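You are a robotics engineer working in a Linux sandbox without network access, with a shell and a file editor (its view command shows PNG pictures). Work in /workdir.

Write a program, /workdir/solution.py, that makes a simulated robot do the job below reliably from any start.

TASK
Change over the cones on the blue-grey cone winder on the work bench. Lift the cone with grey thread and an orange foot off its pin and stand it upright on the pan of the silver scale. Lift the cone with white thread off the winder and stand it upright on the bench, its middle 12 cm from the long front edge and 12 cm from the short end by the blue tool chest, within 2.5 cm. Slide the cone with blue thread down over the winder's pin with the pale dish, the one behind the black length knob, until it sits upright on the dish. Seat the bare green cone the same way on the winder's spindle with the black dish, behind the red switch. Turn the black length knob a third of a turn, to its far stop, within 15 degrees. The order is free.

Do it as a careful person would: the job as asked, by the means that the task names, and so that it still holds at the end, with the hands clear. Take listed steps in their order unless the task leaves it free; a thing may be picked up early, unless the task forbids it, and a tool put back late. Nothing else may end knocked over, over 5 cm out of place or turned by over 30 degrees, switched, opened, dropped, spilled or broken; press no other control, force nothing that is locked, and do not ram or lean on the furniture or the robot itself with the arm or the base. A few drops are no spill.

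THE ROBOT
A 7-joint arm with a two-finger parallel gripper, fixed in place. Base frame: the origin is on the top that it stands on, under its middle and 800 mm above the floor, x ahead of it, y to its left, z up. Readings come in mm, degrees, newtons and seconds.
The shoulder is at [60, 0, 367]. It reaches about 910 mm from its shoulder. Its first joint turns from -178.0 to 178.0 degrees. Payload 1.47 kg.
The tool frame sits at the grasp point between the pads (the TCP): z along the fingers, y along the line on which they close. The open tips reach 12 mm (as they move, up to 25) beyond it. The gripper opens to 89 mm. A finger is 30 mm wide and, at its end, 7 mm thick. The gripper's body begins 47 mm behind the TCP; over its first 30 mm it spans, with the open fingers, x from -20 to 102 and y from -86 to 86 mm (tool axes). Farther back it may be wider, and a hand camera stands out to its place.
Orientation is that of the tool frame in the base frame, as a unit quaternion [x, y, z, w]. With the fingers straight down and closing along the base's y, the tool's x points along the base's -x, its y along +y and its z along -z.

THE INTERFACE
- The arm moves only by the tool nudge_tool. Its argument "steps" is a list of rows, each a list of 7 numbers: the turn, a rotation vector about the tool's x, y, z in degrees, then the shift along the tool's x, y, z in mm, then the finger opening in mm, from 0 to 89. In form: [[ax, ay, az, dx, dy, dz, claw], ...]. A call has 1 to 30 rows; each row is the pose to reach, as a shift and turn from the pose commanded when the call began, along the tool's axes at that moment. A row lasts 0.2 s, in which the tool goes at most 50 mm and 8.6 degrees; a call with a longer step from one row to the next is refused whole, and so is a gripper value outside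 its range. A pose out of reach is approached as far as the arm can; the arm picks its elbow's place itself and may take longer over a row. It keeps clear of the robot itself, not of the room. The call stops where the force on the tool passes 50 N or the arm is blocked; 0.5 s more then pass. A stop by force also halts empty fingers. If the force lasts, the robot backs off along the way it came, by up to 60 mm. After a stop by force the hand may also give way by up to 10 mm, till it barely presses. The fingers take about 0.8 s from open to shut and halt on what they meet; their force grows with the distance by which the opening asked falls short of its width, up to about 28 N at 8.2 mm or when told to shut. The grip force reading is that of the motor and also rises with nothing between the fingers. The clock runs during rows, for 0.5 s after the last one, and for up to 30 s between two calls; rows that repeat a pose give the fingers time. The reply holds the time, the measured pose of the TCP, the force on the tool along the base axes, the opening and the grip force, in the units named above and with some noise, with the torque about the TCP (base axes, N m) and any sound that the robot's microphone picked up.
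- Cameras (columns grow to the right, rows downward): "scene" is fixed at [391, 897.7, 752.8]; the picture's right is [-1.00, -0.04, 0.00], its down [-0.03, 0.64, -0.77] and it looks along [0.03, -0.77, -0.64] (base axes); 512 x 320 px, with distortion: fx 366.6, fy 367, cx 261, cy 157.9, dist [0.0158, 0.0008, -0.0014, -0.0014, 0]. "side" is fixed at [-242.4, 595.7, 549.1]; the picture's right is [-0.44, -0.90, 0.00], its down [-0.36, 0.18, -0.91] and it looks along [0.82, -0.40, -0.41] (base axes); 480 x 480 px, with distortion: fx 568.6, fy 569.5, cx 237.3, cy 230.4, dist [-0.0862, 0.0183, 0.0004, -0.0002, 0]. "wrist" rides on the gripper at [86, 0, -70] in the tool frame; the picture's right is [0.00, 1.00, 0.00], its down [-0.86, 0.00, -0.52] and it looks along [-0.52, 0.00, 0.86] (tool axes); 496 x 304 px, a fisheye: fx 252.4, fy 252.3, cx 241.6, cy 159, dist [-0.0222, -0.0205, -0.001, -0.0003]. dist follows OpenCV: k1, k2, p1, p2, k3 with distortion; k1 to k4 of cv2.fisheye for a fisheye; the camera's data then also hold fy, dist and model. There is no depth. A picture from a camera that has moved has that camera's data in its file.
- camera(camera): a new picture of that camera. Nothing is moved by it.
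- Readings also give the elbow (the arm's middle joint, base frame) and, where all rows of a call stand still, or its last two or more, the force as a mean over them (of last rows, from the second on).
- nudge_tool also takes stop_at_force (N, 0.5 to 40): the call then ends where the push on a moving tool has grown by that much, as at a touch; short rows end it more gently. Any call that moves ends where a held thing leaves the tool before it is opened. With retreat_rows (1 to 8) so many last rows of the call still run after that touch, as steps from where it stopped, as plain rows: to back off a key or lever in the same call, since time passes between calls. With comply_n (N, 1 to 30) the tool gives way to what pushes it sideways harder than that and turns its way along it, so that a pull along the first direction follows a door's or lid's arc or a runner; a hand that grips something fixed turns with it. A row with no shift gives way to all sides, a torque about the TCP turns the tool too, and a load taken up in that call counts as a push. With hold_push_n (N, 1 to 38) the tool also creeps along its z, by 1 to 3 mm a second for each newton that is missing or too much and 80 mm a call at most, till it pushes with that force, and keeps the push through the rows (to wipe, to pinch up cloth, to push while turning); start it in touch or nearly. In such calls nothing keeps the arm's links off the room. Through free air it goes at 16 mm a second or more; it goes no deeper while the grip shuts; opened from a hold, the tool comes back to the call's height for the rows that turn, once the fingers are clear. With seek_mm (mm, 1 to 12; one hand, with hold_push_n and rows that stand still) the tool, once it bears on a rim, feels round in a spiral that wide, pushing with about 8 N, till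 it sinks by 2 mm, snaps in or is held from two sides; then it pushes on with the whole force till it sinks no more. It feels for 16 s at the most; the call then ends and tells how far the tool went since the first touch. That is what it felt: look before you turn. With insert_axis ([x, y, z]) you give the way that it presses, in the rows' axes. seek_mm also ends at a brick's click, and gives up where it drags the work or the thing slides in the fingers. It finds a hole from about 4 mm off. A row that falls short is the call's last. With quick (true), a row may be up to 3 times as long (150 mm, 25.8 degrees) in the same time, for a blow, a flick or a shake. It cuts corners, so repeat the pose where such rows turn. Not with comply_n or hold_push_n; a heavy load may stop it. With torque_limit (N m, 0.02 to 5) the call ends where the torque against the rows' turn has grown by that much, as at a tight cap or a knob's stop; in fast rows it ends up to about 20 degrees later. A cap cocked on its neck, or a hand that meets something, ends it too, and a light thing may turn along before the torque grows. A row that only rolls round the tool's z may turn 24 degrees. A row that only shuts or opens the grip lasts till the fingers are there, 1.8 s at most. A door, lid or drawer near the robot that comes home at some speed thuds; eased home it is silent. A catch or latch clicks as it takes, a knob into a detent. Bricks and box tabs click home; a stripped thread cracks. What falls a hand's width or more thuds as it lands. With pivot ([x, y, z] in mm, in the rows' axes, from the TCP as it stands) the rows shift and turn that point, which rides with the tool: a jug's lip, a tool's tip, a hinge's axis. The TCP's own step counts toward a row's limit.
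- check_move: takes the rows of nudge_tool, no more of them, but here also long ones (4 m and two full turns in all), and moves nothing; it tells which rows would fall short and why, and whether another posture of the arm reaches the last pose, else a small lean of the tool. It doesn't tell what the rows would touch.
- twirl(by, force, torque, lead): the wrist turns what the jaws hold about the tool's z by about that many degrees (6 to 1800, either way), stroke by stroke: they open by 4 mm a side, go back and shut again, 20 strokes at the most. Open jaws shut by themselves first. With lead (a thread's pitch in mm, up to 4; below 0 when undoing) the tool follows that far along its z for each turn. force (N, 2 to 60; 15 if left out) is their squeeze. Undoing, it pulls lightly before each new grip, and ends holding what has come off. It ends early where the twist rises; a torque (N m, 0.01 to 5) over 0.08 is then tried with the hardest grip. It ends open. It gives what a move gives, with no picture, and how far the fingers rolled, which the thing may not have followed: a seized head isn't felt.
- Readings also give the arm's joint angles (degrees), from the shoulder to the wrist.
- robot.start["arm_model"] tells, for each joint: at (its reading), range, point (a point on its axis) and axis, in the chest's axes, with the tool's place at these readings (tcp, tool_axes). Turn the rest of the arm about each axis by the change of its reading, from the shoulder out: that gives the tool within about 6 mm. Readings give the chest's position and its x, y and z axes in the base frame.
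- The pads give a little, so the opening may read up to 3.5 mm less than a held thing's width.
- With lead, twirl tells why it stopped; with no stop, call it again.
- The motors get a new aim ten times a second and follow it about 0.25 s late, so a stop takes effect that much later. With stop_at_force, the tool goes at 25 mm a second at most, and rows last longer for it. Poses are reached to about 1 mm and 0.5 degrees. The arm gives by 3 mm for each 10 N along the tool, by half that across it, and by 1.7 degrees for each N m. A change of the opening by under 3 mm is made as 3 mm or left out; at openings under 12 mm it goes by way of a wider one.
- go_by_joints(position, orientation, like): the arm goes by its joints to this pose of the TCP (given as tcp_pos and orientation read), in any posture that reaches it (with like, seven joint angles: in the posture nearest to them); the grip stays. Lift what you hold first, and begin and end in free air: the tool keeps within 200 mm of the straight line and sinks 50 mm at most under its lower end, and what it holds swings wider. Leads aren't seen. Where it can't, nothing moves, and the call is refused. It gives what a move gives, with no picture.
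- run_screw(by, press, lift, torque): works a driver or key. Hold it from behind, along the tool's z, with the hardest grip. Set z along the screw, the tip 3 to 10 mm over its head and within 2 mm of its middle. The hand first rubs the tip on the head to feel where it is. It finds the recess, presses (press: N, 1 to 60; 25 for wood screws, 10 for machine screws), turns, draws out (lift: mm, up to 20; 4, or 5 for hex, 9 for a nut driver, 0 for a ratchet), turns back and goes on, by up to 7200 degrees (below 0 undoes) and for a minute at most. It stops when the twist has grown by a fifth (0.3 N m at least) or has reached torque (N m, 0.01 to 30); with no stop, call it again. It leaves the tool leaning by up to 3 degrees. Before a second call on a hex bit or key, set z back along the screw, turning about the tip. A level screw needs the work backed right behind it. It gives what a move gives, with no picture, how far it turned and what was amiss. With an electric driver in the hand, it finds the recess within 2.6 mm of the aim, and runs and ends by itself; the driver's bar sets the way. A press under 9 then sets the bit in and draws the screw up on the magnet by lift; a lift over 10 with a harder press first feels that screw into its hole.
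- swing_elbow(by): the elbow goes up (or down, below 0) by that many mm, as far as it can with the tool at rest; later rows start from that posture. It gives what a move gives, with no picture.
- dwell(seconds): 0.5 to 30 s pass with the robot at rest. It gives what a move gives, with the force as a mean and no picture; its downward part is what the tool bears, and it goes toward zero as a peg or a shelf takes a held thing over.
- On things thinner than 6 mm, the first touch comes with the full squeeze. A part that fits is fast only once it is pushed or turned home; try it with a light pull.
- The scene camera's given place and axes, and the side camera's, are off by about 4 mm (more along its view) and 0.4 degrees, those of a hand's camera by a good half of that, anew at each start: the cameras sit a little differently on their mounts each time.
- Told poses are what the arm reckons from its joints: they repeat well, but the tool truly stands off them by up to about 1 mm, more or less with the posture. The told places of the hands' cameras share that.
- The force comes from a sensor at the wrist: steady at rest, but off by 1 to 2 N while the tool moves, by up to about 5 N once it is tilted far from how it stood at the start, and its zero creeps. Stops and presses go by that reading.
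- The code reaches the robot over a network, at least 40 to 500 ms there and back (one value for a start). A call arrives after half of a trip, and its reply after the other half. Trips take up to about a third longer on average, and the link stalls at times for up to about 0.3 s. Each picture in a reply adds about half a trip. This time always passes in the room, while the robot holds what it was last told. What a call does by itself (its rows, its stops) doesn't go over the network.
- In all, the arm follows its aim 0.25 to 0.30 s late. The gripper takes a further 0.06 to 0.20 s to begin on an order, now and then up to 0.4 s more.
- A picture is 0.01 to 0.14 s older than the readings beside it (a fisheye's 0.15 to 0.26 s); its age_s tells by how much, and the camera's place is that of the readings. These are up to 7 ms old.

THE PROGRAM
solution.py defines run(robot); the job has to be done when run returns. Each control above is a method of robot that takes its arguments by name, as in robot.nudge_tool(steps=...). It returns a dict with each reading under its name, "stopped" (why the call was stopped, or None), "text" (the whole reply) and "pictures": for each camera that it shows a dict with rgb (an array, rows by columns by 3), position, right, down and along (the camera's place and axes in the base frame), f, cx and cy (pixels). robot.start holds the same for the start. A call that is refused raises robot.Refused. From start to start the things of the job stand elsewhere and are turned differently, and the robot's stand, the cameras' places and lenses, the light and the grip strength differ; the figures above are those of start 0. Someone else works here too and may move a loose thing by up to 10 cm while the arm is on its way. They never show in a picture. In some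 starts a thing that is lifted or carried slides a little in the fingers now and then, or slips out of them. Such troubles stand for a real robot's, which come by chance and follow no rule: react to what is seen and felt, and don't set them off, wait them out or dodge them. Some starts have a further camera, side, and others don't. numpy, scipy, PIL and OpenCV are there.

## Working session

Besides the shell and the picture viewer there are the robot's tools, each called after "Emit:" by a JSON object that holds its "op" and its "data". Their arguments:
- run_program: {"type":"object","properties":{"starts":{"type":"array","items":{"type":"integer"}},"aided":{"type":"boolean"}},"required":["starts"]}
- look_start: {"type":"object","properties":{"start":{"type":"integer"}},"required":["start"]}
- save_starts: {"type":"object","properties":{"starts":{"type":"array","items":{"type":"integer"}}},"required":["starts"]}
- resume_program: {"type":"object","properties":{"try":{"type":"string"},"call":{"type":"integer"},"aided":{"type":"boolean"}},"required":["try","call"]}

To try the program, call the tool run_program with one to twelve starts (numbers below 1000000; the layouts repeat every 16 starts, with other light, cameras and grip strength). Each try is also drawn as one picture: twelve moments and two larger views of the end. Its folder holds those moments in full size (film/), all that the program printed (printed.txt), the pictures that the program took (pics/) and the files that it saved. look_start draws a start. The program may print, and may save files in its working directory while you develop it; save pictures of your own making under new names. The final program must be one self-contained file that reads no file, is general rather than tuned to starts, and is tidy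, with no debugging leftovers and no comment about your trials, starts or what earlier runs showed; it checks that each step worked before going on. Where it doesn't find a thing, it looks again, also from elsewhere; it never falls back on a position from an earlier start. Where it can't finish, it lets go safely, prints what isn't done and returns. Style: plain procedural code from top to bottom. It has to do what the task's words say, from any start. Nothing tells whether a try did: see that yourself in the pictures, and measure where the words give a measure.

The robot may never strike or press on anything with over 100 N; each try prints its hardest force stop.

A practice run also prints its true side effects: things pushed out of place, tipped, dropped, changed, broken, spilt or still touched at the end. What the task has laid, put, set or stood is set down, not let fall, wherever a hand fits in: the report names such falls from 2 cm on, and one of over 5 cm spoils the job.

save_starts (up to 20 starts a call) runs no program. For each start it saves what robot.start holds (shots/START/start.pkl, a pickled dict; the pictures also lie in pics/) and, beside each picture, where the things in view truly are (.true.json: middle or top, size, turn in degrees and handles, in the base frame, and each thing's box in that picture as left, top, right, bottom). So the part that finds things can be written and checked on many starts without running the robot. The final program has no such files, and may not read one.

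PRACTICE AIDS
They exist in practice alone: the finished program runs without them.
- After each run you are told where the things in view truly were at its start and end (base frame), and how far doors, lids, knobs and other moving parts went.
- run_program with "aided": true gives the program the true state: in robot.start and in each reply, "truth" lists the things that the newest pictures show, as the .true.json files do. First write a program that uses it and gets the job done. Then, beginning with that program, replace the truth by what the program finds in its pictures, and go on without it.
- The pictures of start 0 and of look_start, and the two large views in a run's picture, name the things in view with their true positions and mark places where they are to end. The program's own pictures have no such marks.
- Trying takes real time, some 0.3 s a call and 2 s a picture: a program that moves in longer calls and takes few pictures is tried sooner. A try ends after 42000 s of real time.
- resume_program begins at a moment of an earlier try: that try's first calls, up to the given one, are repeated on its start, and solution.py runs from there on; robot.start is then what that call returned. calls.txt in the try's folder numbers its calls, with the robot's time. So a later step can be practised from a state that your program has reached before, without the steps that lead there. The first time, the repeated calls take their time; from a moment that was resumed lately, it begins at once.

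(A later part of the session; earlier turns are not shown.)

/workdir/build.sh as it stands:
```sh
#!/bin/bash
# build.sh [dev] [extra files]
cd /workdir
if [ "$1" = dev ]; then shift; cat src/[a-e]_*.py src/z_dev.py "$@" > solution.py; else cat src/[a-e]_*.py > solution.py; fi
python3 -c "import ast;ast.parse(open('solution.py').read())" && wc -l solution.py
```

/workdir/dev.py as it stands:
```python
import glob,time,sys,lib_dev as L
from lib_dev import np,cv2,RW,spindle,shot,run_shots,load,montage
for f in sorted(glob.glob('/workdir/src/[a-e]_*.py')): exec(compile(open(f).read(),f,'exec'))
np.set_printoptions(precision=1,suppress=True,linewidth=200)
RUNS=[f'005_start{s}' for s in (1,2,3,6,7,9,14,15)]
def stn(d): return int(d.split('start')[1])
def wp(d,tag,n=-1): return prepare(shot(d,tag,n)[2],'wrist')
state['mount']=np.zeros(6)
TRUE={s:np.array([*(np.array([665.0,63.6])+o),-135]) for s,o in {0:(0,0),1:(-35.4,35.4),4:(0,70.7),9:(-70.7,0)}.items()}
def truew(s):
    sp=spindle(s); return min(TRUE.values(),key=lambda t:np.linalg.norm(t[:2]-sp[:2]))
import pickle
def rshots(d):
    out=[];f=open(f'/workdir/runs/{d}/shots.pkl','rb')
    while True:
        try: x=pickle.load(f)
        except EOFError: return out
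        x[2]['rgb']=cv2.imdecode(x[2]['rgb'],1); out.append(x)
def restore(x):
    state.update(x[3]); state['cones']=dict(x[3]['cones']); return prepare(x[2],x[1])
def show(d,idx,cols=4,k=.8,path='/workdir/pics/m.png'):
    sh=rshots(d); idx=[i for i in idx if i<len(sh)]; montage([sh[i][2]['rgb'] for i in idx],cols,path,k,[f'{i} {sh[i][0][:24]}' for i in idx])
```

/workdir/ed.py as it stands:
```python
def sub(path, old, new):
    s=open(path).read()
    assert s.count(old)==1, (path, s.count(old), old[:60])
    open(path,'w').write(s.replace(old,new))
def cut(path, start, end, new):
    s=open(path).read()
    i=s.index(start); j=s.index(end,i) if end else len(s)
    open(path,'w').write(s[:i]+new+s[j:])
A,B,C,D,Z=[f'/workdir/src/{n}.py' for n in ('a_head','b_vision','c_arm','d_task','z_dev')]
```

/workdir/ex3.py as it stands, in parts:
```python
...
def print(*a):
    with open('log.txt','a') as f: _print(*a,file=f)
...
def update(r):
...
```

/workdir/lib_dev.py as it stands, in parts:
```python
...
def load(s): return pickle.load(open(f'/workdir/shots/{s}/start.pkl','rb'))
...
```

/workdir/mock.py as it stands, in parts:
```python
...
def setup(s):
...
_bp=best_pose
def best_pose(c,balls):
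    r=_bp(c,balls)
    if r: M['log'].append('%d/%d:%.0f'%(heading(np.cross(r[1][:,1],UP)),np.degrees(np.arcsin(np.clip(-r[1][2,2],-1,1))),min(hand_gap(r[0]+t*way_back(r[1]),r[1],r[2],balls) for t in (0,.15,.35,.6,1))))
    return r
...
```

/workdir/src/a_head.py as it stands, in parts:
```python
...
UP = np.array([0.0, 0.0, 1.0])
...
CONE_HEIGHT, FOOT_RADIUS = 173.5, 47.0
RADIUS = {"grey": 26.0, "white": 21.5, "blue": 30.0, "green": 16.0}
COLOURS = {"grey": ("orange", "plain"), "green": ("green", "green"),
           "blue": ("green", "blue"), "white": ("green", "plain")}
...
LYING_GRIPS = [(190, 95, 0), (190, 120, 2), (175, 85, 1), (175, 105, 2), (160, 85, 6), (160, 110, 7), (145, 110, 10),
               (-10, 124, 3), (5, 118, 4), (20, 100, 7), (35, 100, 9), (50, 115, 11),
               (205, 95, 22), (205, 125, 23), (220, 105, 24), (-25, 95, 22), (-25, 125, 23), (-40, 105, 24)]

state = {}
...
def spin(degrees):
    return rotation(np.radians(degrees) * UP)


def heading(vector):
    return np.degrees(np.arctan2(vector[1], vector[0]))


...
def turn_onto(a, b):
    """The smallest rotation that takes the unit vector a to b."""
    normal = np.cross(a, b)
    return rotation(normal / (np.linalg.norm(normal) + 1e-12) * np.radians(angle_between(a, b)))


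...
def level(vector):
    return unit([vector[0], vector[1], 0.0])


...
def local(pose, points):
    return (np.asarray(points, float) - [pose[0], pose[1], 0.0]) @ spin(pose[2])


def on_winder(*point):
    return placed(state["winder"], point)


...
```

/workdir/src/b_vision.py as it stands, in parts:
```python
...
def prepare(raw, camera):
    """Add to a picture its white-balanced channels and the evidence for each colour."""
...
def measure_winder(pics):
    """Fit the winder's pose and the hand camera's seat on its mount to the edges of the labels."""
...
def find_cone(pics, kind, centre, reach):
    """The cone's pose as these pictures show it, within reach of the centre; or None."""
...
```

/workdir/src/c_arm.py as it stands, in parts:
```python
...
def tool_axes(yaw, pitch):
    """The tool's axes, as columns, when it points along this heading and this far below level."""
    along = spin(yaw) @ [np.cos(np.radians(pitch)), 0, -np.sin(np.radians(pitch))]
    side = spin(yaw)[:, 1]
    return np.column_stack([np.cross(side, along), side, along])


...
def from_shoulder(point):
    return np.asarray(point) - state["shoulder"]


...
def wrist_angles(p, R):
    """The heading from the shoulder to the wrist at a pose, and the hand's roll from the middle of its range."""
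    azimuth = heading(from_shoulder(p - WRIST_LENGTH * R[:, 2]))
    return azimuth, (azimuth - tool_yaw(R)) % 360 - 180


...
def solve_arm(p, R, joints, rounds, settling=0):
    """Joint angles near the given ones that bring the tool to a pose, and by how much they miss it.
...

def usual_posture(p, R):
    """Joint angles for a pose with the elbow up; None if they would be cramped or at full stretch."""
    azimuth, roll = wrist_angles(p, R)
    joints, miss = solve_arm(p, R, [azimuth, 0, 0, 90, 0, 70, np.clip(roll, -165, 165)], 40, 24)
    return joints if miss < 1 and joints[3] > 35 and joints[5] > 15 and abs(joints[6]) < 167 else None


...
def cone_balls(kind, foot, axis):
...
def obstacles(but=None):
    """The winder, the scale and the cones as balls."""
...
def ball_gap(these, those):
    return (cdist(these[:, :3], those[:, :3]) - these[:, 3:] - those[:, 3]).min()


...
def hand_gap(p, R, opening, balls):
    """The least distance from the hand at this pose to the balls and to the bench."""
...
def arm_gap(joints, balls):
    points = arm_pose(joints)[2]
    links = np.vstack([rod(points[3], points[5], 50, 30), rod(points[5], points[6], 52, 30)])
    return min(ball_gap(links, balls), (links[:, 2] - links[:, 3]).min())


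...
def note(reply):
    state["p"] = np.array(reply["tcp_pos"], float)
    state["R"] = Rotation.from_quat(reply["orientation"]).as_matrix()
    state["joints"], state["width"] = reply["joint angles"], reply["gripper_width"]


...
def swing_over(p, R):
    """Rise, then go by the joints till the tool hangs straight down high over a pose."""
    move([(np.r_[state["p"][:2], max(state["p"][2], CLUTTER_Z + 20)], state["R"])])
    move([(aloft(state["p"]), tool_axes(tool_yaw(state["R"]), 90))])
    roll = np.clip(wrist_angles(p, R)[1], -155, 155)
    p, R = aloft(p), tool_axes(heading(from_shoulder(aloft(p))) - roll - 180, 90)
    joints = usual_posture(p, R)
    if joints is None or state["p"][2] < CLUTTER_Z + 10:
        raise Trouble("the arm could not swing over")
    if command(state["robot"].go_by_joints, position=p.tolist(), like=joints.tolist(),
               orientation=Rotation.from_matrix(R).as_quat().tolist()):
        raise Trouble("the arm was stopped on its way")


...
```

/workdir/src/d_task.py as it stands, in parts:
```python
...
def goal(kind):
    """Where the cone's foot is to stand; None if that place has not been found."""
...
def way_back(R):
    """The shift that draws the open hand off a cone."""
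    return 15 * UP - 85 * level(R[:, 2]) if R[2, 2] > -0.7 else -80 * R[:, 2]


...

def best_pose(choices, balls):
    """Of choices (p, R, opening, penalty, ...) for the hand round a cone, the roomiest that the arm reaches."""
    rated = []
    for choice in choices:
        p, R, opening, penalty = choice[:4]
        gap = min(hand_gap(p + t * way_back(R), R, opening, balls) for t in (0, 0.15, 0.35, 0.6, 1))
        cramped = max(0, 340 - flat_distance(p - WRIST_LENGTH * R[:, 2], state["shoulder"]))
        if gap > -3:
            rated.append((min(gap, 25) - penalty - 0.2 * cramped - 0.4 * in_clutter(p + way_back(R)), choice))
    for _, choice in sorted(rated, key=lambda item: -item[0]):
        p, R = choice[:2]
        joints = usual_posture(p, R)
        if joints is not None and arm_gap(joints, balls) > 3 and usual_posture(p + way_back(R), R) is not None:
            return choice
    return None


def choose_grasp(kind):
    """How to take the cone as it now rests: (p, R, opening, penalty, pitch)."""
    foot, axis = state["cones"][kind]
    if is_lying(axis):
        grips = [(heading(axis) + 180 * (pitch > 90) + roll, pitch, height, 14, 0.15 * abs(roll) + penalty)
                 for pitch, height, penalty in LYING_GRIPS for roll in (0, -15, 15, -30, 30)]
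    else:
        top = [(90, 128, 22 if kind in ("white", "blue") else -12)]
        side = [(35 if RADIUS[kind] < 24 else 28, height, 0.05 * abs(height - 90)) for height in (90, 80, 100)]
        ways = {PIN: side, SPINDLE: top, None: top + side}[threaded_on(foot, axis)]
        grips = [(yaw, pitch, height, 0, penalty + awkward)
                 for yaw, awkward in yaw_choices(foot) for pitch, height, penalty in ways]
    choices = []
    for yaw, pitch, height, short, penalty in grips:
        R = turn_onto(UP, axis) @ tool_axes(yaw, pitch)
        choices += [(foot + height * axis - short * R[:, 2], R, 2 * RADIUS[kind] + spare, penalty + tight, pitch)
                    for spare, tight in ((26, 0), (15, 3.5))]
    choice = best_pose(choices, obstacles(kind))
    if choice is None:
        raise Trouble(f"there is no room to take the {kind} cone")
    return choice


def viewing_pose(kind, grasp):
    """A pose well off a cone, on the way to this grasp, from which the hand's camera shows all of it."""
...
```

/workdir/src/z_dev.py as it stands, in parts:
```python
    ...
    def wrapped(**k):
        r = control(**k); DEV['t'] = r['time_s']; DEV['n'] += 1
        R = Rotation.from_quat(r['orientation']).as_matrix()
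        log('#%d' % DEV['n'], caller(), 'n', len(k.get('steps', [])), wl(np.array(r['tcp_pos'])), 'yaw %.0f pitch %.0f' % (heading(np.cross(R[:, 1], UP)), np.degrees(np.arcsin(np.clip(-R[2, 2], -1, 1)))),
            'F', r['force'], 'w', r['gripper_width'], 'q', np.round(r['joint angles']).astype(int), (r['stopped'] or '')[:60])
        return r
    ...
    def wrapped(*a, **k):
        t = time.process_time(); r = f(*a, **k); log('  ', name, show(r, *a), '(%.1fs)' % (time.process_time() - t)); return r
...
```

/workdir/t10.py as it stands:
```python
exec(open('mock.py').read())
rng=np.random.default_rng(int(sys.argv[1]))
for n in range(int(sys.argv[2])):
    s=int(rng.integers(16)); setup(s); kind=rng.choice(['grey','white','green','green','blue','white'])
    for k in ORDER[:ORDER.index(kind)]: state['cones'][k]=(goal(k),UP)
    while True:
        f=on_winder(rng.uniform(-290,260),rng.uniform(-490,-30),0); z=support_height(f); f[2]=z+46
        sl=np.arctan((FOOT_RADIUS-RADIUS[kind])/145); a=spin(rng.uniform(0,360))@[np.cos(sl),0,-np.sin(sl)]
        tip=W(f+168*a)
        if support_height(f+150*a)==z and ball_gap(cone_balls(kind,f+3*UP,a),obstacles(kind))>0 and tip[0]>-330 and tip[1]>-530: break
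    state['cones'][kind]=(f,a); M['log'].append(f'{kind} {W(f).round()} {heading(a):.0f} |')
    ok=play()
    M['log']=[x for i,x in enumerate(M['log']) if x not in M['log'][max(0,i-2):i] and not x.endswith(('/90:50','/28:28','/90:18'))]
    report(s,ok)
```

```bash
cd /workdir && cat mock.py | head -80; cat src/x_tip.py; cat src/z_dev.py | cut -c1-220; ls runs/015_start7408/pics | tail -40; sed -n 80,150p runs/015_start7408/calls.txt | tr '\n' ';'
```

```text
exec(open('/workdir/dev.py').read())
M={'log':[],'t':0,'verbose':False}
def W(p): return local(state['winder'],p)
def setup(s):
    st=load(s); chest=np.array(st['chest position'],float); state.clear()
    state.update(robot=Robot(),arm=st['arm_model'],chest=chest,shoulder=chest+st['arm_model']['point'][1],claw=89.,held=None,mount=np.zeros(6),winder=truew(s),knob=0.,cones={},unsure=set(),not_reached=[])
    note(st); state['scale']=np.r_[on_winder(194.5,-295,0)[:2],-135]
    state['edges']=[(n,n@on_winder(0,0,0)+d) for n,d in ((spin(-135)@[0,-1,0],535),(spin(-135)@[-1,0,0],334.5))]
    for t in L.truth(s):
        if t['name'].endswith(' cone'):
            c=np.array(t['centre'],float); k={'wound bobbin cone':'grey','empty cone':'green'}.get(t['name'],'white' if c[2]>120 else 'blue')
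            state['cones'][k]=(c-84*UP,UP)
            if k=='white' and t['tilt']>2: state['cones'][k]=(on_winder(-125,15,80),unit(spin(-135)@[.07,.01,1]))
    M.update(elb=999,log=[],t=0,high=0,gap=99,armgap=99,swings=0,bend=99)
    p,R=view_pose(*MAIN_VIEWS[3]); state.update(p=p,R=R,joints=usual_posture(p,R))
class Robot:
    class Refused(Exception): pass
    def reply(self,stop=None):
        return {'tcp_pos':state['p'],'orientation':Rotation.from_matrix(state['R']).as_quat(),'joint angles':state['joints'],'gripper_width':state['width'],'stopped':stop}
    def nudge_tool(self,steps,stop_at_force=None,torque_limit=None):
        p0,R0=state['p'],state['R']; balls=obstacles(); stop=None
        for r in steps:
            p=p0+R0@r[3:6]; R=R0@rotation(np.radians(r[:3])); d=np.linalg.norm(p-state['p']); down=p[2]<state['p'][2]
            dt=max(.2,d/25) if stop_at_force else .2; M['t']+=dt
            j,miss=solve_arm(p,R,state['joints'],8)
            if miss>6: M['log'].append(f'short {miss:.0f} at {W(p)} q {j}'); stop='short'; break
            state.update(p=p,R=R,joints=j); el=arm_pose(j)[2][3]; M['elb']=min(M.get('elb',999),el[0]); M['armgap']=min(M['armgap'],arm_gap(j,balls)); M['bend']=min(M['bend'],j[5])
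            if not stop_at_force and len(steps)>1 and sys._getframe(3).f_code.co_name=='travel': M['gap']=min(M['gap'],pose_gap(p,R,balls))
            if state['held']:
                f,a=held_pose(p,R); h=f[2]-support_height(f)
                if h>60 and flat_distance(f,on_winder(*PIN))>15 and flat_distance(f,on_winder(*SPINDLE))>15: M['high']+=dt
                if stop_at_force and down and h<(46 if is_lying(a) else 0): stop='touch'; break
        c=steps[-1][6]; M['t']+=1
        if not state['held']:
            near=[k for k,(f,a) in state['cones'].items() if np.linalg.norm(f+100*a-state['p'])<45]
            state['width']=c if c>0 else 2*RADIUS[near[0]] if near else 10
        if M['verbose']: print('  ',sys._getframe(3).f_code.co_name,sys._getframe(4).f_code.co_name,len(steps),W(state['p']),state['joints'].round(),stop or '')
        return self.reply(stop)
    def swing_elbow(self,by):
        j=np.array(state['joints'],float); M['t']+=2
        for _ in range(40):
            place,axes,pts,h=arm_pose(j); J=np.vstack([np.cross(h,place-pts).T,300*h.T]); n=np.linalg.svd(J)[2][-1]
            c=[solve_arm(state['p'],state['R'],j+s*3*n,3) for s in (1,-1)]; c=[q for q,m in c if m<1 and arm_pose(q)[2][3][2]>pts[3][2]+.3]
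            if not c: break
            j=c[0]
        state['joints']=j
        return self.reply()
    def go_by_joints(self,position,orientation,like):
        state.update(p=np.array(position),R=Rotation.from_quat(orientation).as_matrix(),joints=np.array(like)); M['t']+=4; M['swings']+=1+10*bool(state['held']); M['high']+=4*bool(state['held'])
        return self.reply()
look=lambda *a: None
measure_held=glance_round=lambda *a: None
without_cones=lambda *a: None
fit_cone=lambda pics,kind,foot,axis,*a:(foot,axis,1.)
def find_cone(pics,kind,c,r):
    f,a=state['cones'][kind]
    return (f,a) if a[2]<.9999 and abs(a[2]-.9975)<.001 or is_lying(a) else (np.r_[f[:2],support_height(f)],UP)
def read_knob(pic): M['knob']=M.get('knob',0)+1; return 120.*(M['knob']%2==0)
_bp=best_pose
def best_pose(c,balls):
    r=_bp(c,balls)
    if r: M['log'].append('%d/%d:%.0f'%(heading(np.cross(r[1][:,1],UP)),np.degrees(np.arcsin(np.clip(-r[1][2,2],-1,1))),min(hand_gap(r[0]+t*way_back(r[1]),r[1],r[2],balls) for t in (0,.15,.35,.6,1))))
    return r
def play():
    tries=dict.fromkeys(ORDER,0); M['knob']=0
    while step:=next_step(tries):
        tries[step]+=1; M['log'].append(step); attempt(do_step,step)
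    return all(map(is_done,ORDER))
def report(tag,ok): print(tag,ok,'t %.0f high %.1f gap %.0f arm %.0f elb %.0f swings %d'%tuple(M[k] for k in('t','high','gap','armgap','elb','swings')),' '.join(M['log']),flush=True)

# ---- DEV: tip a carried cone over once
_put, _run = put, run
def run(robot):
    DEV['rng'] = np.random.default_rng(int(abs(robot.start['pictures']['scene']['position'][0]) * 1000) + 7)
    DEV['victim'] = DEV['rng'].choice(['grey', 'white', 'green', 'blue']); DEV['tipped'] = False
    _run(robot)
def put(spot):
    kind = state['held']['kind']
    if kind != DEV['victim'] or DEV['tipped']: return _put(spot)
    DEV['tipped'] = True; rng = DEV['rng']
    yaw = choose_yaw(spot); seat = threaded_on(spot, UP)
    target = pin_pose(yaw, *PIN_WAY[3]) if seat == PIN else holding_pose(spot + (141 if seat else 35) * UP, yaw)
    poses = poses_along(plan_route(*target), 20, 5)
    n = max(1, int(len(poses) * rng.uniform(.15, .85)))
    go(poses[:n])
    p, R = state['p'], state['R']
    for _ in range(30):
        R2 = rotation(np.radians(rng.uniform(28, 40)) * (spin(rng.uniform(0, 360)) @ [1, 0, 0])) @ R
        if pose_gap(p + 15 * UP, R2, obstacles()) > 5 and arm_follows([(p + 15 * UP, R2)], obstacles()): break
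    go([(p + 15 * UP, R2)])
    foot = held_pose(state['p'], state['R'])[0]
    state['cones'][kind] = np.r_[foot[:2], support_height(foot)], UP
    state['held'] = None; state['unsure'].add(kind)
    set_fingers(89); time.sleep(1)
    go([(state['p'] + way_back(state['R']), state['R'])]); set_fingers(0)
    raise Trouble(f'TEST: {kind} tipped at {np.round(local(state["winder"], foot))}')


# ---------------------------------------------------------------- DEV ONLY
import pickle, time, inspect as _insp
np.set_printoptions(precision=1, suppress=True, linewidth=200)
DEV = {'shots': [], 't': 0, 'truth': None, 'n': 0}
def log(*a):
    with open('log.txt', 'a') as f: print('%5.1f' % DEV['t'], *a, file=f)
def wl(p): return local(state['winder'], p) if state.get('winder') is not None else p
def caller(n=2):
    return '<'.join([f.function for f in _insp.stack(0)[n:] if f.function not in ('wrapped', 'attempt', 'do_step', 'move_cone', 'run', 'go', 'move', 'command', '<lambda>', '<listcomp>')][:3])
def near_truth(c):
    T = DEV['truth']
    if not T: return ''
    T = T['things'] if isinstance(T, dict) else T
    cs = [t for t in T if t['name'].endswith(' cone')]
    if not cs: return ''
    t = min(cs, key=lambda t: np.linalg.norm(np.array(t['centre']) - c))
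    return 'ERR %s true tilt %s' % (c - t['centre'], t['tilt'])
_command = command
def command(control, **arguments):
    def wrapped(**k):
        r = control(**k); DEV['t'] = r['time_s']; DEV['n'] += 1
        R = Rotation.from_quat(r['orientation']).as_matrix()
        log('#%d' % DEV['n'], caller(), 'n', len(k.get('steps', [])), wl(np.array(r['tcp_pos'])), 'yaw %.0f pitch %.0f' % (heading(np.cross(R[:, 1], UP)), np.degrees(np.arcsin(np.clip(-R[2, 2], -1, 1)))),
            'F', r['force'], 'w', r['gripper_width'], 'q', np.round(r['joint angles']).astype(int), (r['stopped'] or '')[:60])
        return r
    return _command(wrapped, **arguments)
def look(camera='wrist'):
    time.sleep(SETTLING_TIME)
    r = state['robot'].camera(camera=camera); raw = r['pictures'][camera]; DEV['truth'] = r.get('truth'); DEV['n'] += 1
    snap = {k: state.get(k) for k in ('mount', 'winder', 'scale', 'edges', 'p', 'R', 'joints', 'width', 'claw', 'knob', 'arm', 'chest', 'shoulder')}
    snap.update(cones=dict(state['cones']), held=state['held'] and dict(state['held']), unsure=set(state['unsure']))
    with open('shots.pkl', 'ab') as f: pickle.dump((caller(), camera, dict(raw, rgb=cv2.imencode('.png', raw['rgb'])[1]), snap, DEV['truth']), f)
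    DEV['shots'].append(0); log('#%d look' % DEV['n'], len(DEV['shots']) - 1, caller())
    return prepare(raw, camera)
def spy(name, show):
    f = globals()[name]
    def wrapped(*a, **k):
        t = time.process_time(); r = f(*a, **k); log('  ', name, show(r, *a), '(%.1fs)' % (time.process_time() - t)); return r
    globals()[name] = wrapped
_fit = fit_cone
def fit_cone(*a):
    r = _fit(*a); DEV.setdefault('fits', []).append(round(float(r[2]), 2)); return r
def fits(): return sorted(DEV.pop('fits', []))[-3:]
spy('find_cone', lambda r, pics, kind, *a: (kind, len(pics), fits(), r and '%s tilt %.1f %s' % (wl(r[0]), angle_between(r[1], UP), near_truth(r[0] + 84 * r[1]))))
spy('measure_held', lambda r: (fits(), '%s pitch %.1f foot %s tilt %.1f %s' % (state['held']['foot'], state['held']['pitch'], wl(held_pose(state['p'], state['R'])[0]), angle_between(held_pose(state['p'], state['R'])[1], 
spy('measure_winder', lambda r, *a: '%s %s %s' % (r, state['winder'], state['mount']))
spy('spot_winder', lambda r, *a: r)
spy('find_scale', lambda r, *a: r if r is None else '%s %.1f' % (wl(np.r_[r[:2], 0]), r[2]))
spy('find_bench_edge', lambda r, *a: r and '%.1f %.1f' % (heading(r[0]), r[1] - r[0] @ on_winder(0, 0, 0)))
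spy('read_knob', lambda r, *a: r)
spy('plan_route', lambda r, *a: r and '%s gap %.0f' % (np.round([wl(p) for p, _ in r[::-3][::-1]]).astype(int).tolist(), min(pose_gap(*q, obstacles()) for q in poses_along(r, 12, 6))))
spy('best_pose', lambda r, c, balls: r and 'yaw %.0f pitch %.0f z %.0f open %.0f gap %.1f' % (heading(np.cross(r[1][:, 1], UP)), np.degrees(np.arcsin(np.clip(-r[1][2, 2], -1, 1))), r[0][2], r[2], min(hand_gap(r[0] + t * 
spy('next_step', lambda r, *a: r)
_init = Trouble.__init__
def _trouble(self, text): _init(self, text); log('TROUBLE', text)
Trouble.__init__ = _trouble
109_wrist.json
109_wrist.png
114_wrist.json
114_wrist.png
117_wrist.json
117_wrist.png
120_wrist.json
120_wrist.png
121_wrist.json
121_wrist.png
123_wrist.json
123_wrist.png
124_wrist.json
124_wrist.png
128_scene.json
128_scene.png
129_wrist.json
129_wrist.png
132_wrist.json
132_wrist.png
134_wrist.json
134_wrist.png
137_wrist.json
137_wrist.png
142_wrist.json
142_wrist.png
145_wrist.json
145_wrist.png
149_wrist.json
149_wrist.png
159_wrist.json
159_wrist.png
164_wrist.json
164_wrist.png
166_wrist.json
166_wrist.png
168_wrist.json
168_wrist.png
171_wrist.json
171_wrist.png
80 120.9 s camera;81 121.4 s camera;82 122.8 s nudge_tool;83 126.7 s nudge_tool;84 127.0 s camera;85 128.4 s camera;86 129.9 s nudge_tool;87 132.2 s nudge_tool;88 132.6 s camera;89 136.0 s nudge_tool;90 136.3 s camera;91 137.7 s nudge_tool;92 142.5 s nudge_tool;93 146.7 s nudge_tool;94 147.0 s camera;95 148.4 s nudge_tool;96 150.2 s nudge_tool;97 150.5 s camera;98 154.7 s nudge_tool;99 155.0 s camera;100 155.5 s camera;101 157.9 s nudge_tool;102 158.3 s camera;103 158.8 s camera;104 160.9 s nudge_tool;105 165.0 s nudge_tool;106 165.4 s camera;107 166.6 s camera;108 168.4 s nudge_tool;109 170.8 s nudge_tool;110 171.1 s camera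;111 174.1 s nudge_tool;112 174.4 s camera;113 176.4 s nudge_tool;114 176.7 s camera;115 180.0 s nudge_tool;116 182.8 s nudge_tool;117 186.6 s nudge_tool;118 187.0 s camera;119 188.3 s nudge_tool;120 190.1 s nudge_tool;121 190.4 s camera;122 196.8 s nudge_tool;123 198.4 s nudge_tool;124 198.8 s camera;125 200.0 s nudge_tool;126 203.4 s nudge_tool;127 204.6 s nudge_tool;128 205.9 s nudge_tool;129 211.7 s nudge_tool;130 212.9 s nudge_tool;131 214.6 s nudge_tool;132 215.8 s nudge_tool;133 216.1 s camera;134 219.2 s nudge_tool;135 222.1 s nudge_tool;136 232.5 s nudge_tool;137 232.9 s camera;138 235.1 s nudge_tool;139 235.5 s camera;140 237.3 s nudge_tool;141 237.7 s camera;142 238.8 s swing_elbow;143 241.4 s nudge_tool;144 241.8 s camera;
```

Emit:
{"op": "save_starts", "data": {"starts": [7408]}}

```text
shots/7408: start.pkl, pics/000_scene.true.json, pics/000_wrist.true.json, pics/000_side.true.json
```

```bash
cd /workdir && cat dev.py | cut -c1-200; cat runmock.sh; cat t24.py | cut -c1-220; cat runs/015_start7408/pics/070_wrist.json | tr -d ' \n' | cut -c1-900; echo; python3 - <<'EOF'
from PIL import Image
ims=[Image.open(f'/workdir/runs/015_start7408/pics/{n}.png').convert('RGB') for n in ('068_wrist','070_wrist','081_scene','171_wrist')]
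W=Image.new('RGB',(1024,640))
for i,im in enumerate(ims): W.paste(im,((i%2)*512,(i//2)*320))
W.save('/workdir/pics/f7408.png')
EOF
```

```text
import glob,time,sys,lib_dev as L
from lib_dev import np,cv2,RW,spindle,shot,run_shots,load,montage
for f in sorted(glob.glob('/workdir/src/[a-e]_*.py')): exec(compile(open(f).read(),f,'exec'))
np.set_printoptions(precision=1,suppress=True,linewidth=200)
RUNS=[f'005_start{s}' for s in (1,2,3,6,7,9,14,15)]
def stn(d): return int(d.split('start')[1])
def wp(d,tag,n=-1): return prepare(shot(d,tag,n)[2],'wrist')
state['mount']=np.zeros(6)
TRUE={s:np.array([*(np.array([665.0,63.6])+o),-135]) for s,o in {0:(0,0),1:(-35.4,35.4),4:(0,70.7),9:(-70.7,0)}.items()}
def truew(s):
    sp=spindle(s); return min(TRUE.values(),key=lambda t:np.linalg.norm(t[:2]-sp[:2]))
import pickle
def rshots(d):
    out=[];f=open(f'/workdir/runs/{d}/shots.pkl','rb')
    while True:
        try: x=pickle.load(f)
        except EOFError: return out
        x[2]['rgb']=cv2.imdecode(x[2]['rgb'],1); out.append(x)
def restore(x):
    state.update(x[3]); state['cones']=dict(x[3]['cones']); return prepare(x[2],x[1])
def show(d,idx,cols=4,k=.8,path='/workdir/pics/m.png'):
    sh=rshots(d); idx=[i for i in idx if i<len(sh)]; montage([sh[i][2]['rgb'] for i in idx],cols,path,k,[f'{i} {sh[i][0][:24]}' for i in idx])
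export OMP_NUM_THREADS=1 OPENBLAS_NUM_THREADS=1; (python3 t10.py $1 $3 > /tmp/g.txt 2>&1 &  python3 t10.py $2 $3 > /tmp/w.txt 2>&1; wait); cat /tmp/g.txt /tmp/w.txt > /tmp/a.txt; grep -c True /tmp/a.txt; grep -c False /tmp/a.txt; awk '!/ True / || /short/ || $10<8 || $14>9' /tmp/a.txt | uniq -c | cut -c6-210
exec(open('dev.py').read())
for d,idx,kind in (('013_start11',(53,),'grey'),('010_start205',(30,31),'green')):
    sh=rshots(d)
    for i in idx:
        pic=restore(sh[i]); r=find_cone([pic],kind,state['cones'][kind][0],170)
        print(d,i,r and (local(state['winder'],r[0]),round(heading(r[1])),round(angle_between(r[1],UP))))
sh=rshots('013_start6')
x=[x for x in sh if x[0].startswith('look_at_cone') and is_lying(x[3]['cones'].get('grey',(0,UP))[1]) and flat_distance(x[3]['p'],x[3]['cones']['grey'][0])<150][1]
restore(x); state['not_reached']=[]
g=choose_grasp('grey'); print(local(state['winder'],g[0]),local(state['winder'],g[0]+way_back(g[1])),tool_yaw(g[1]),g[2:])
{"position":[239.7,398.8,450.5],"right":[-0.5006,0.8657,-0.001],"down":[0.744,0.4308,0.5107],"along":[0.4426,0.2549,-0.8597],"f":252.4,"cx":241.6,"cy":159.0,"fy":252.3,"dist":[-0.0222,-0.0205,-0.001,-0.0003],"model":"fisheye","age_s":0.212}
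```

View /workdir/pics/f7408.png

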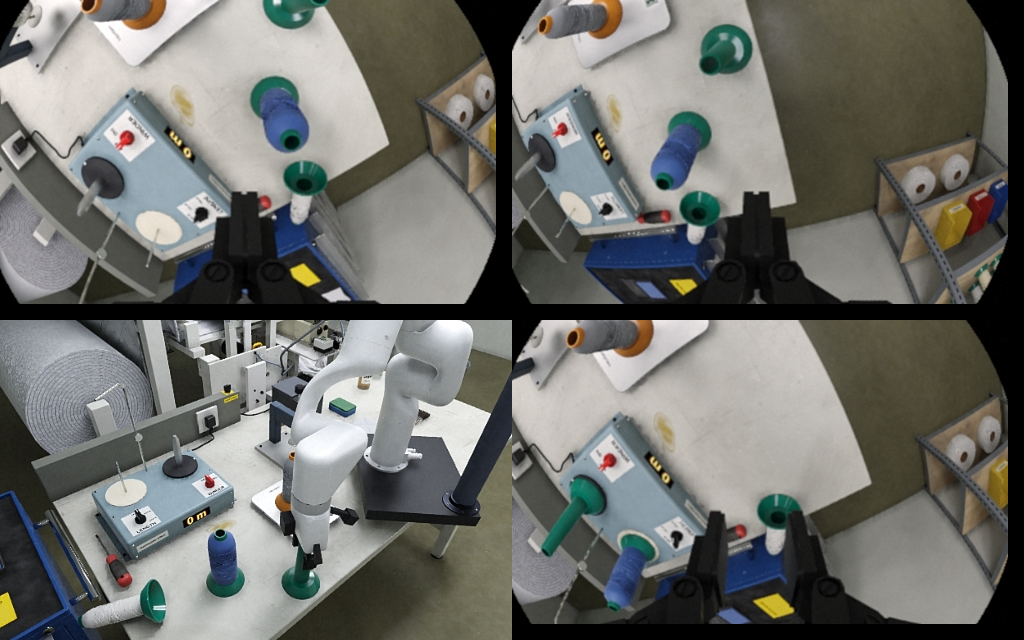

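```bash
cd /workdir && cat > t30.py <<'EOF'
exec(open('dev.py').read())
import json
from PIL import Image
def rp(d,n,cam='wrist'):
    j=json.load(open(f'runs/{d}/pics/{n:03d}_{cam}.json')); j['rgb']=np.array(Image.open(f'runs/{d}/pics/{n:03d}_{cam}.png').convert('RGB')); return prepare(j,cam)
st=load(7408); chest=np.array(st['chest position'],float)
state.update(arm=st['arm_model'],chest=chest,shoulder=chest+st['arm_model']['point'][1],claw=89.,held=None,mount=np.zeros(6),winder=np.array([665,63.6,-135.]),knob=0.,cones={},unsure=set(),not_reached=[],scale=None)
note(st)
d='015_start7408'
measure_winder([rp(d,n) for n in (5,8,11,13)]); print(state['winder'],state['mount'])
for ns in ((68,70),(164,166,168,171)):
    pics=[rp(d,n) for n in ns]
    state['cones']={'grey':(np.array([331,122,18.]),UP)}
    if ns[0]<100: state['cones'].update(blue=(np.array([480,385,0.]),UP),green=(np.array([298,375,0.]),UP))
    else: state['cones'].update(blue=(np.array([786,185,79.]),UP),green=(np.array([663,63,85.]),UP))
    f,a=find_cone(pics,'white',on_winder(0,-200,0),600); print(f,a*100,f+84*a, local(state['winder'],f))
state['cones']['white']=(f,a)
balls=obstacles('white')
for pitch,height,pen in LYING_GRIPS:
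    out=[]
    for roll in (0,-15,15,-30,30):
        R=turn_onto(UP,a)@tool_axes(heading(a)+180*(pitch>90)+roll,pitch); p=f+height*a-14*R[:,2]
        gap=min(hand_gap(p+t*way_back(R),R,58,balls) for t in (0,.15,.35,.6,1))
        az,ro=wrist_angles(p,R); j,miss=solve_arm(p,R,[az,0,0,90,0,70,np.clip(ro,-165,165)],40,24)
        out.append('g%.0f w%.0f m%.0f q4 %.0f q6 %.0f q7 %.0f'%(gap,np.linalg.norm(from_shoulder(p-247*R[:,2])),miss,j[3],j[5],j[6]))
    print(pitch,height,' | '.join(out))
EOF
OMP_NUM_THREADS=1 python3 t30.py
```

```text
[ 665.1   65.5 -135.1] [-0.2 -1.5 -2.6 -0.1 -0.1 -0.1]
[611.  477.2  46. ] [ 96.1  21.6 -17.3] [691.7 495.4  31.5] [-252.5 -329.7   46. ]
[611.3 476.8  46. ] [ 95.9  22.6 -17.3] [691.8 495.8  31.5] [-252.4 -329.1   46. ]
190 95 g22 w816 m82 q4 33 q6 62 q7 24 | g13 w845 m104 q4 31 q6 68 q7 27 | g13 w791 m63 q4 36 q6 56 q7 19 | g5 w876 m126 q4 30 q6 72 q7 29 | g5 w770 m48 q4 39 q6 51 q7 12
190 120 g18 w839 m100 q4 32 q6 60 q7 24 | g9 w867 m121 q4 31 q6 65 q7 27 | g9 w814 m83 q4 35 q6 55 q7 19 | g1 w897 m142 q4 29 q6 70 q7 28 | g1 w795 m69 q4 37 q6 50 q7 12
175 85 g20 w870 m121 q4 29 q6 74 q7 23 | g12 w897 m142 q4 28 q6 77 q7 26 | g12 w845 m103 q4 32 q6 70 q7 17 | g4 w926 m165 q4 27 q6 81 q7 28 | g4 w826 m90 q4 34 q6 66 q7 10
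175 105 g17 w888 m135 q4 29 q6 72 q7 22 | g8 w915 m155 q4 27 q6 75 q7 26 | g8 w864 m118 q4 31 q6 68 q7 17 | g0 w944 m178 q4 27 q6 79 q7 27 | g0 w846 m105 q4 33 q6 65 q7 10
160 85 g18 w930 m168 q4 26 q6 82 q7 22 | g9 w955 m187 q4 31 q6 84 q7 26 | g9 w909 m151 q4 28 q6 79 q7 17 | g1 w981 m208 q4 35 q6 85 q7 29 | g1 w892 m139 q4 30 q6 77 q7 10
160 110 g13 w954 m186 q4 26 q6 79 q7 22 | g4 w978 m203 q4 34 q6 80 q7 26 | g4 w933 m169 q4 27 q6 77 q7 17 | g-3 w1003 m224 q4 37 q6 81 q7 29 | g-3 w917 m157 q4 29 q6 74 q7 10
145 110 g9 w1010 m229 q4 39 q6 81 q7 22 | g3 w1029 m249 q4 35 q6 86 q7 27 | g3 w992 m217 q4 30 q6 84 q7 16 | g-5 w1050 m274 q4 27 q6 92 q7 31 | g-5 w979 m207 q4 27 q6 83 q7 10
-10 124 g17 w843 m103 q4 32 q6 60 q7 -156 | g8 w871 m123 q4 30 q6 65 q7 -153 | g8 w818 m86 q4 34 q6 55 q7 -161 | g0 w900 m145 q4 29 q6 69 q7 -152 | g0 w798 m73 q4 37 q6 50 q7 -168
5 118 g15 w900 m144 q4 28 q6 71 q7 -158 | g6 w927 m164 q4 27 q6 74 q7 -155 | g6 w876 m127 q4 30 q6 67 q7 -163 | g-2 w955 m187 q4 26 q6 78 q7 -153 | g-2 w858 m115 q4 33 q6 64 q7 -169
20 100 g15 w944 m179 q4 26 q6 80 q7 -158 | g6 w968 m197 q4 33 q6 81 q7 -154 | g6 w923 m162 q4 28 q6 77 q7 -163 | g-1 w994 m217 q4 37 q6 83 q7 -151 | g-1 w907 m150 q4 30 q6 75 q7 -170
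35 100 g13 w1000 m223 q4 38 q6 82 q7 -158 | g4 w1020 m241 q4 38 q6 85 q7 -153 | g4 w983 m211 q4 29 q6 85 q7 -163 | g-3 w1041 m266 q4 29 q6 93 q7 -149 | g-3 w969 m200 q4 27 q6 83 q7 -170
50 115 g9 w1062 m283 q4 32 q6 92 q7 -156 | g1 w1077 m302 q4 18 q6 99 q7 -149 | g1 w1050 m268 q4 38 q6 86 q7 -163 | g-6 w1093 m321 q4 17 q6 103 q7 -143 | g-6 w1040 m261 q4 30 q6 89 q7 -170
205 95 g19 w757 m36 q4 40 q6 47 q7 29 | g10 w785 m60 q4 37 q6 55 q7 31 | g10 w731 m15 q4 44 q6 37 q7 25 | g3 w816 m83 q4 35 q6 62 q7 32 | g3 w711 m0 q4 22 q6 42 q7 13
205 125 g13 w784 m61 q4 37 q6 46 q7 28 | g5 w811 m82 q4 35 q6 53 q7 30 | g5 w759 m42 q4 41 q6 38 q7 23 | g-3 w841 m103 q4 34 q6 59 q7 31 | g-3 w740 m37 q4 22 q6 41 q7 18
220 105 g14 w714 m9 q4 25 q6 38 q7 35 | g5 w740 m25 q4 44 q6 37 q7 36 | g5 w691 m0 q4 45 q6 20 q7 34 | g-2 w767 m47 q4 40 q6 47 q7 37 | g-2 w673 m0 q4 52 q6 10 q7 11
-25 95 g19 w757 m36 q4 40 q6 47 q7 -151 | g10 w785 m60 q4 37 q6 55 q7 -149 | g10 w731 m15 q4 44 q6 37 q7 -155 | g3 w816 m83 q4 35 q6 62 q7 -148 | g3 w711 m0 q4 22 q6 42 q7 -166
-25 125 g13 w784 m61 q4 37 q6 46 q7 -152 | g5 w811 m82 q4 35 q6 53 q7 -150 | g5 w759 m42 q4 41 q6 38 q7 -157 | g-3 w841 m103 q4 33 q6 59 q7 -149 | g-3 w740 m38 q4 25 q6 40 q7 -163
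-40 105 g14 w714 m6 q4 17 q6 41 q7 -144 | g5 w740 m25 q4 44 q6 37 q7 -144 | g5 w691 m0 q4 45 q6 20 q7 -146 | g-2 w767 m47 q4 40 q6 47 q7 -143 | g-2 w673 m0 q4 53 q6 8 q7 -159
```

```bash
cd /workdir && nproc && cat > t31.py <<'EOF'
exec(open('mock.py').read())
from multiprocessing import Pool
def lying(kind,x,y,h):
    sl=np.arctan((FOOT_RADIUS-RADIUS[kind])/145); w=np.radians(h)
    a=spin(-135)@np.array([np.cos(w)*np.cos(sl),np.sin(w)*np.cos(sl),-np.sin(sl)])
    return on_winder(x,y,46)-80*level(a),a
def prep(s,kind):
    setup(s)
    state['cones']={k:(goal(k),UP) for k in COLOURS if k!=kind}
def one(arg):
    s,kind,x,y,h=arg; prep(s,kind); f,a=lying(kind,x,y,h)
    if ball_gap(cone_balls(kind,f,a),obstacles())<-1: return '.'
    fx,fy,_=W(f)
    if fx<-325 or fy<-525: return '.'
    state['cones'][kind]=(f,a)
    try: g=choose_grasp(kind)
    except Trouble: return 'X'
    try: viewing_pose(kind,g)
    except Trouble: return 'V'
    return 'o' if -15<g[4]<195 else 'l'
if __name__=='__main__':
    s=int(sys.argv[1]); kind=sys.argv[2]
    xs=range(-320,161,60); ys=range(-90,-511,-60); hs=range(0,360,45)
    args=[(s,kind,x,y,h) for y in ys for x in xs for h in hs]
    with Pool(2) as P: r=P.map(one,args,8)
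    r=np.array(r).reshape(len(ys),len(xs),len(hs))
    print('    ',' '.join('%8d'%x for x in xs))
    for y,row in zip(ys,r): print('%4d'%y,' '.join(''.join(c) for c in row))
    print({c:int((r==c).sum()) for c in 'olXV'})
EOF
export OMP_NUM_THREADS=1 OPENBLAS_NUM_THREADS=1; time python3 t31.py 0 white; time python3 t31.py 4 white
```

```text
2
         -320     -260     -200     -140      -80      -20       40      100      160
 -90 ..X...X. ........ ........ ........ ........ ........ ........ ........ oooooooo
-150 ..X...o. ........ ........ ........ ........ ........ ........ ........ o...o...
-210 ..oX..o. ...l...o o....... ........ ........ ........ ........ ........ ........
-270 ..ollXo. .oollooo oooooooo oooooooo oooooooo oooooooo .oo...oo ........ ........
-330 ..olllo. .ooolooo oooooooo oooooooo oooooooo oooooooo .oo...oo ........ ........
-390 ..olllo. .ooolooo oooooooo oooooooo oooooooo oooooooo .ooo..oo ........ ........
-450 ...lllo. .o.olooo oo.ooooo oo.ooooo oo.ooooo oo.ooooo oo.ooooo o..oo..o o...o...
-510 ....llo. ....looo o...oooo o...oooo o...oooo o...oooo o...oooo o...oooo o...oooo
{'o': 233, 'l': 20, 'X': 5, 'V': 0}
         -320     -260     -200     -140      -80      -20       40      100      160
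 -90 ..X...X. ........ ........ ........ ........ ........ ........ ........ oooooooo
-150 ..X...X. ........ ........ ........ ........ ........ ........ ........ o...o...
-210 ..XX..X. ...X...o o....... ........ ........ ........ ........ ........ ........
-270 ..XXXXX. .oollooo oooolooo oooooooo oooooooo oooooooo .oo...oo ........ ........
-330 ..XXXXX. .oollloo oooolooo oooooooo oooooooo oooooooo .oo...oo ........ ........
-390 ..XXXXX. .ooolloo oooolooo oooooooo oooooooo oooooooo .ooo..oo ........ ........
-450 ...XXXX. .o.olloo oo.olooo oo.ooooo oo.ooooo oo.ooooo oo.ooooo o..oo..o o...o...
-510 ....XXX. ....lloo o...looo o...oooo o...oooo o...oooo o...oooo o...oooo o...oooo
{'o': 212, 'l': 16, 'X': 30, 'V': 0}
real	0m31.688s
user	1m2.117s
sys	0m0.189s

real	0m50.621s
user	1m39.571s
sys	0m0.190s
```

```bash
cd /workdir && cat > t32.py <<'EOF'
exec(open('mock.py').read())
setup(0)
# clearance between the hand and the foot of the cone that it takes
for kind in ('white','blue','green'):
    print(kind)
    foot=cone_balls(kind,np.zeros(3)+[0,0,1000],UP)[:14]
    for pitch in (205,220,235,250,-25,-40,-55):
        R=tool_axes(0,pitch)
        print(' ',pitch,[ (h,round(min(hand_gap(np.array([0,0,1000+h])-14*R[:,2]-t*R[:,2],R,2*RADIUS[kind]+15,foot) for t in (0,10,20,40,80)))) for h in (70,80,95,105,115,125,135)])
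EOF
OMP_NUM_THREADS=1 python3 t32.py
```

```text
white
  205 [(70, 9), (80, 18), (95, 18), (105, 17), (115, 20), (125, 25), (135, 32)]
  220 [(70, -8), (80, 0), (95, 4), (105, -2), (115, -8), (125, -3), (135, 5)]
  235 [(70, -20), (80, -20), (95, -13), (105, -13), (115, -13), (125, -16), (135, -22)]
  250 [(70, -18), (80, -24), (95, -22), (105, -24), (115, -28), (125, -29), (135, -28)]
  -25 [(70, 9), (80, 17), (95, 3), (105, -4), (115, -8), (125, -13), (135, -16)]
  -40 [(70, -8), (80, 0), (95, 5), (105, 4), (115, -2), (125, -9), (135, -13)]
  -55 [(70, -20), (80, -20), (95, -13), (105, -13), (115, -10), (125, -15), (135, -15)]
blue
  205 [(70, 9), (80, 18), (95, 18), (105, 17), (115, 20), (125, 25), (135, 32)]
  220 [(70, -8), (80, 0), (95, 4), (105, -2), (115, -8), (125, -3), (135, 5)]
  235 [(70, -20), (80, -20), (95, -13), (105, -13), (115, -13), (125, -16), (135, -22)]
  250 [(70, -18), (80, -24), (95, -22), (105, -24), (115, -28), (125, -29), (135, -28)]
  -25 [(70, 9), (80, 17), (95, 3), (105, -4), (115, -8), (125, -13), (135, -16)]
  -40 [(70, -8), (80, 0), (95, 5), (105, 4), (115, -2), (125, -9), (135, -13)]
  -55 [(70, -20), (80, -20), (95, -13), (105, -13), (115, -10), (125, -15), (135, -15)]
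green
  205 [(70, 9), (80, 18), (95, 18), (105, 17), (115, 20), (125, 25), (135, 32)]
  220 [(70, -8), (80, 0), (95, 4), (105, -2), (115, -8), (125, -3), (135, 5)]
  235 [(70, -20), (80, -20), (95, -13), (105, -13), (115, -13), (125, -16), (135, -22)]
  250 [(70, -18), (80, -24), (95, -22), (105, -24), (115, -28), (125, -29), (135, -28)]
  -25 [(70, 9), (80, 17), (95, 3), (105, -4), (115, -8), (125, -13), (135, -16)]
  -40 [(70, -8), (80, 0), (95, 5), (105, 4), (115, -2), (125, -9), (135, -13)]
  -55 [(70, -20), (80, -20), (95, -13), (105, -13), (115, -10), (125, -15), (135, -15)]
```

```bash
cd /workdir && cat > t32.py <<'EOF'
exec(open('mock.py').read())
setup(0)
kind='white'
foot=cone_balls(kind,np.zeros(3)+[0,0,1000],UP)[:14]
def g(pitch,h):
    R=tool_axes(0,pitch)
    return round(min(hand_gap(np.array([0,0,1000+h])-14*R[:,2]-t*R[:,2],R,2*RADIUS[kind]+s,foot) for t in (0,10,20,40,80) for s in (15,26)))
print([(p,h,g(p,h)) for p,h,_ in LYING_GRIPS])
for pitch in (190,200,205,212,220,225,-10,-20,-25,-32,-40,-45): print(pitch,[(h,g(pitch,h)) for h in (60,65,70,75,80,85,90,95,100,124,135)])
EOF
OMP_NUM_THREADS=1 python3 t32.py
```

```text
[(190, 95, 41), (190, 120, 50), (175, 85, 50), (175, 105, 50), (160, 85, 50), (160, 110, 50), (145, 110, 50), (-10, 124, 14), (5, 118, 43), (20, 100, 50), (35, 100, 50), (50, 115, 50), (205, 95, 18), (205, 125, 25), (220, 105, -2), (-25, 95, 3), (-25, 125, -13), (-40, 105, 4)]
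190 [(60, 18), (65, 21), (70, 26), (75, 30), (80, 34), (85, 39), (90, 40), (95, 41), (100, 42), (124, 50), (135, 50)]
200 [(60, 7), (65, 10), (70, 14), (75, 19), (80, 23), (85, 27), (90, 26), (95, 25), (100, 25), (124, 34), (135, 42)]
205 [(60, 1), (65, 5), (70, 9), (75, 13), (80, 18), (85, 22), (90, 20), (95, 18), (100, 17), (124, 24), (135, 32)]
212 [(60, -6), (65, -3), (70, 1), (75, 5), (80, 10), (85, 14), (90, 14), (95, 11), (100, 8), (124, 11), (135, 19)]
220 [(60, -10), (65, -12), (70, -8), (75, -4), (80, 0), (85, 3), (90, 3), (95, 4), (100, 1), (124, -4), (135, 5)]
225 [(60, -11), (65, -15), (70, -14), (75, -10), (80, -7), (85, -3), (90, -4), (95, -3), (100, -3), (124, -13), (135, -5)]
-10 [(60, 18), (65, 21), (70, 26), (75, 24), (80, 22), (85, 20), (90, 20), (95, 19), (100, 18), (124, 14), (135, 15)]
-20 [(60, 7), (65, 10), (70, 14), (75, 19), (80, 16), (85, 12), (90, 9), (95, 6), (100, 4), (124, -4), (135, -8)]
-25 [(60, 1), (65, 5), (70, 9), (75, 13), (80, 17), (85, 12), (90, 7), (95, 3), (100, -1), (124, -12), (135, -16)]
-32 [(60, -6), (65, -3), (70, 1), (75, 5), (80, 10), (85, 14), (90, 11), (95, 6), (100, 1), (124, -18), (135, -23)]
-40 [(60, -10), (65, -12), (70, -8), (75, -4), (80, 0), (85, 3), (90, 3), (95, 5), (100, 7), (124, -8), (135, -13)]
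-45 [(60, -11), (65, -15), (70, -14), (75, -10), (80, -7), (85, -3), (90, -4), (95, -3), (100, 0), (124, -13), (135, -15)]
```

```bash
cd /workdir && python3 - <<'EOF'
exec(open('ed.py').read())
sub(A,'''               (205, 95, 22), (205, 125, 23), (220, 105, 24), (-25, 95, 22), (-25, 125, 23), (-40, 105, 24)]''',
'''               (205, 85, 22), (205, 125, 23), (212, 85, 23), (220, 92, 25), (-25, 80, 22), (-32, 85, 23), (-40, 97, 25)]''')
sub(C,'''def usual_posture(p, R):
    """Joint angles for a pose with the elbow up; None if they would be cramped or at full stretch."""''',
'''def usual_posture(p, R, least_bend=15):
    """Joint angles for a pose with the elbow up; None at full stretch, or if the wrist is bent by less than asked."""''')
sub(C,'joints[5] > 15 and','joints[5] > least_bend and')
sub(D,'''def best_pose(choices, balls):''','''def best_pose(choices, balls, least_bend=15):''')
sub(D,'''        joints = usual_posture(p, R)
        if joints is not None and arm_gap(joints, balls) > 3 and usual_posture(p + way_back(R), R) is not None:
            return choice''','''        joints = usual_posture(p, R, least_bend)
        if joints is not None and arm_gap(joints, balls) > 3:
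            if usual_posture(p + way_back(R), R, least_bend) is not None:
                return choice''')
sub(D,'''    choice = best_pose(choices, obstacles(kind))
''','''    choice = best_pose(choices, obstacles(kind)) or best_pose(choices, obstacles(kind), least_bend=-15)
''')
sub(D,'for roll in (0, -15, 15, -30, 30)]','for roll in (0, -15, 15, -30, 30, -40, 40)]')
s=open('mock.py').read().replace('def best_pose(c,balls):\n    r=_bp(c,balls)','def best_pose(c,balls,**k):\n    r=_bp(c,balls,**k)'); open('mock.py','w').write(s)
s=open(Z).read().replace("def wrapped(*a, **k):\n        t = time","def wrapped(*a, **k):\n        t = time"); open(Z,'w').write(s)
EOF
export OMP_NUM_THREADS=1 OPENBLAS_NUM_THREADS=1; awk 'length>120 {print FILENAME": "FNR": "length}' src/[a-d]_*.py; time python3 t31.py 0 white; time python3 t31.py 4 white
```

```text
         -320     -260     -200     -140      -80      -20       40      100      160
 -90 ..X...X. ........ ........ ........ ........ ........ ........ ........ oooooooo
-150 ..X...o. ........ ........ ........ ........ ........ ........ ........ o...o...
-210 ..ol..o. ...l...o o....... ........ ........ ........ ........ ........ ........
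-270 ..olloo. .oollooo oooooooo oooooooo oooooooo oooooooo .oo...oo ........ ........
-330 ..olloo. .ooolooo oooooooo oooooooo oooooooo oooooooo .oo...oo ........ ........
-390 ..ooloo. .ooolooo oooooooo oooooooo oooooooo oooooooo .ooo..oo ........ ........
-450 ...ollo. .o.olooo oo.ooooo oo.ooooo oo.ooooo oo.ooooo oo.ooooo o..oo..o o...o...
-510 ....llo. ....lloo o...oooo o...oooo o...oooo o...oooo o...oooo o...oooo o...oooo
{'o': 237, 'l': 18, 'X': 3, 'V': 0}
         -320     -260     -200     -140      -80      -20       40      100      160
 -90 ..X...X. ........ ........ ........ ........ ........ ........ ........ oooooooo
-150 ..X...X. ........ ........ ........ ........ ........ ........ ........ o...o...
-210 ..XX..X. ...X...o o....... ........ ........ ........ ........ ........ ........
-270 ..XXXlX. .oollooo oooolooo oooooooo oooooooo oooooooo .oo...oo ........ ........
-330 ..XlXlX. .oollooo oooolooo oooooooo oooooooo oooooooo .oo...oo ........ ........
-390 ..XlXXX. .ooolloo oooolooo oooooooo oooooooo oooooooo .ooo..oo ........ ........
-450 ...XXXX. .o.olloo oo.olooo oo.ooooo oo.ooooo oo.ooooo oo.ooooo o..oo..o o...o...
-510 ....XXX. ....lloo o...lloo o...oooo o...oooo o...oooo o...oooo o...oooo o...oooo
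{'o': 212, 'l': 20, 'X': 26, 'V': 0}
real	0m39.329s
user	1m17.092s
sys	0m0.147s

real	1m30.942s
user	2m59.192s
sys	0m0.215s
```

```bash
cd /workdir && ./build.sh dev && cat lg.sh
```

```text
1619 solution.py
#!/bin/bash
# lg.sh run from_t to_t
awk -v a=$2 -v b=$3 '$1>=a && $1<=b' /workdir/runs/$1/log.txt | sed -e 's/<<module>//; s/<move_cone//; s/  */ /g; s/\[ /[/g; s/ \]/]/g' | grep -v " look [0-9]* \(look_at\|measure_held\)" | cut -c1-190
```

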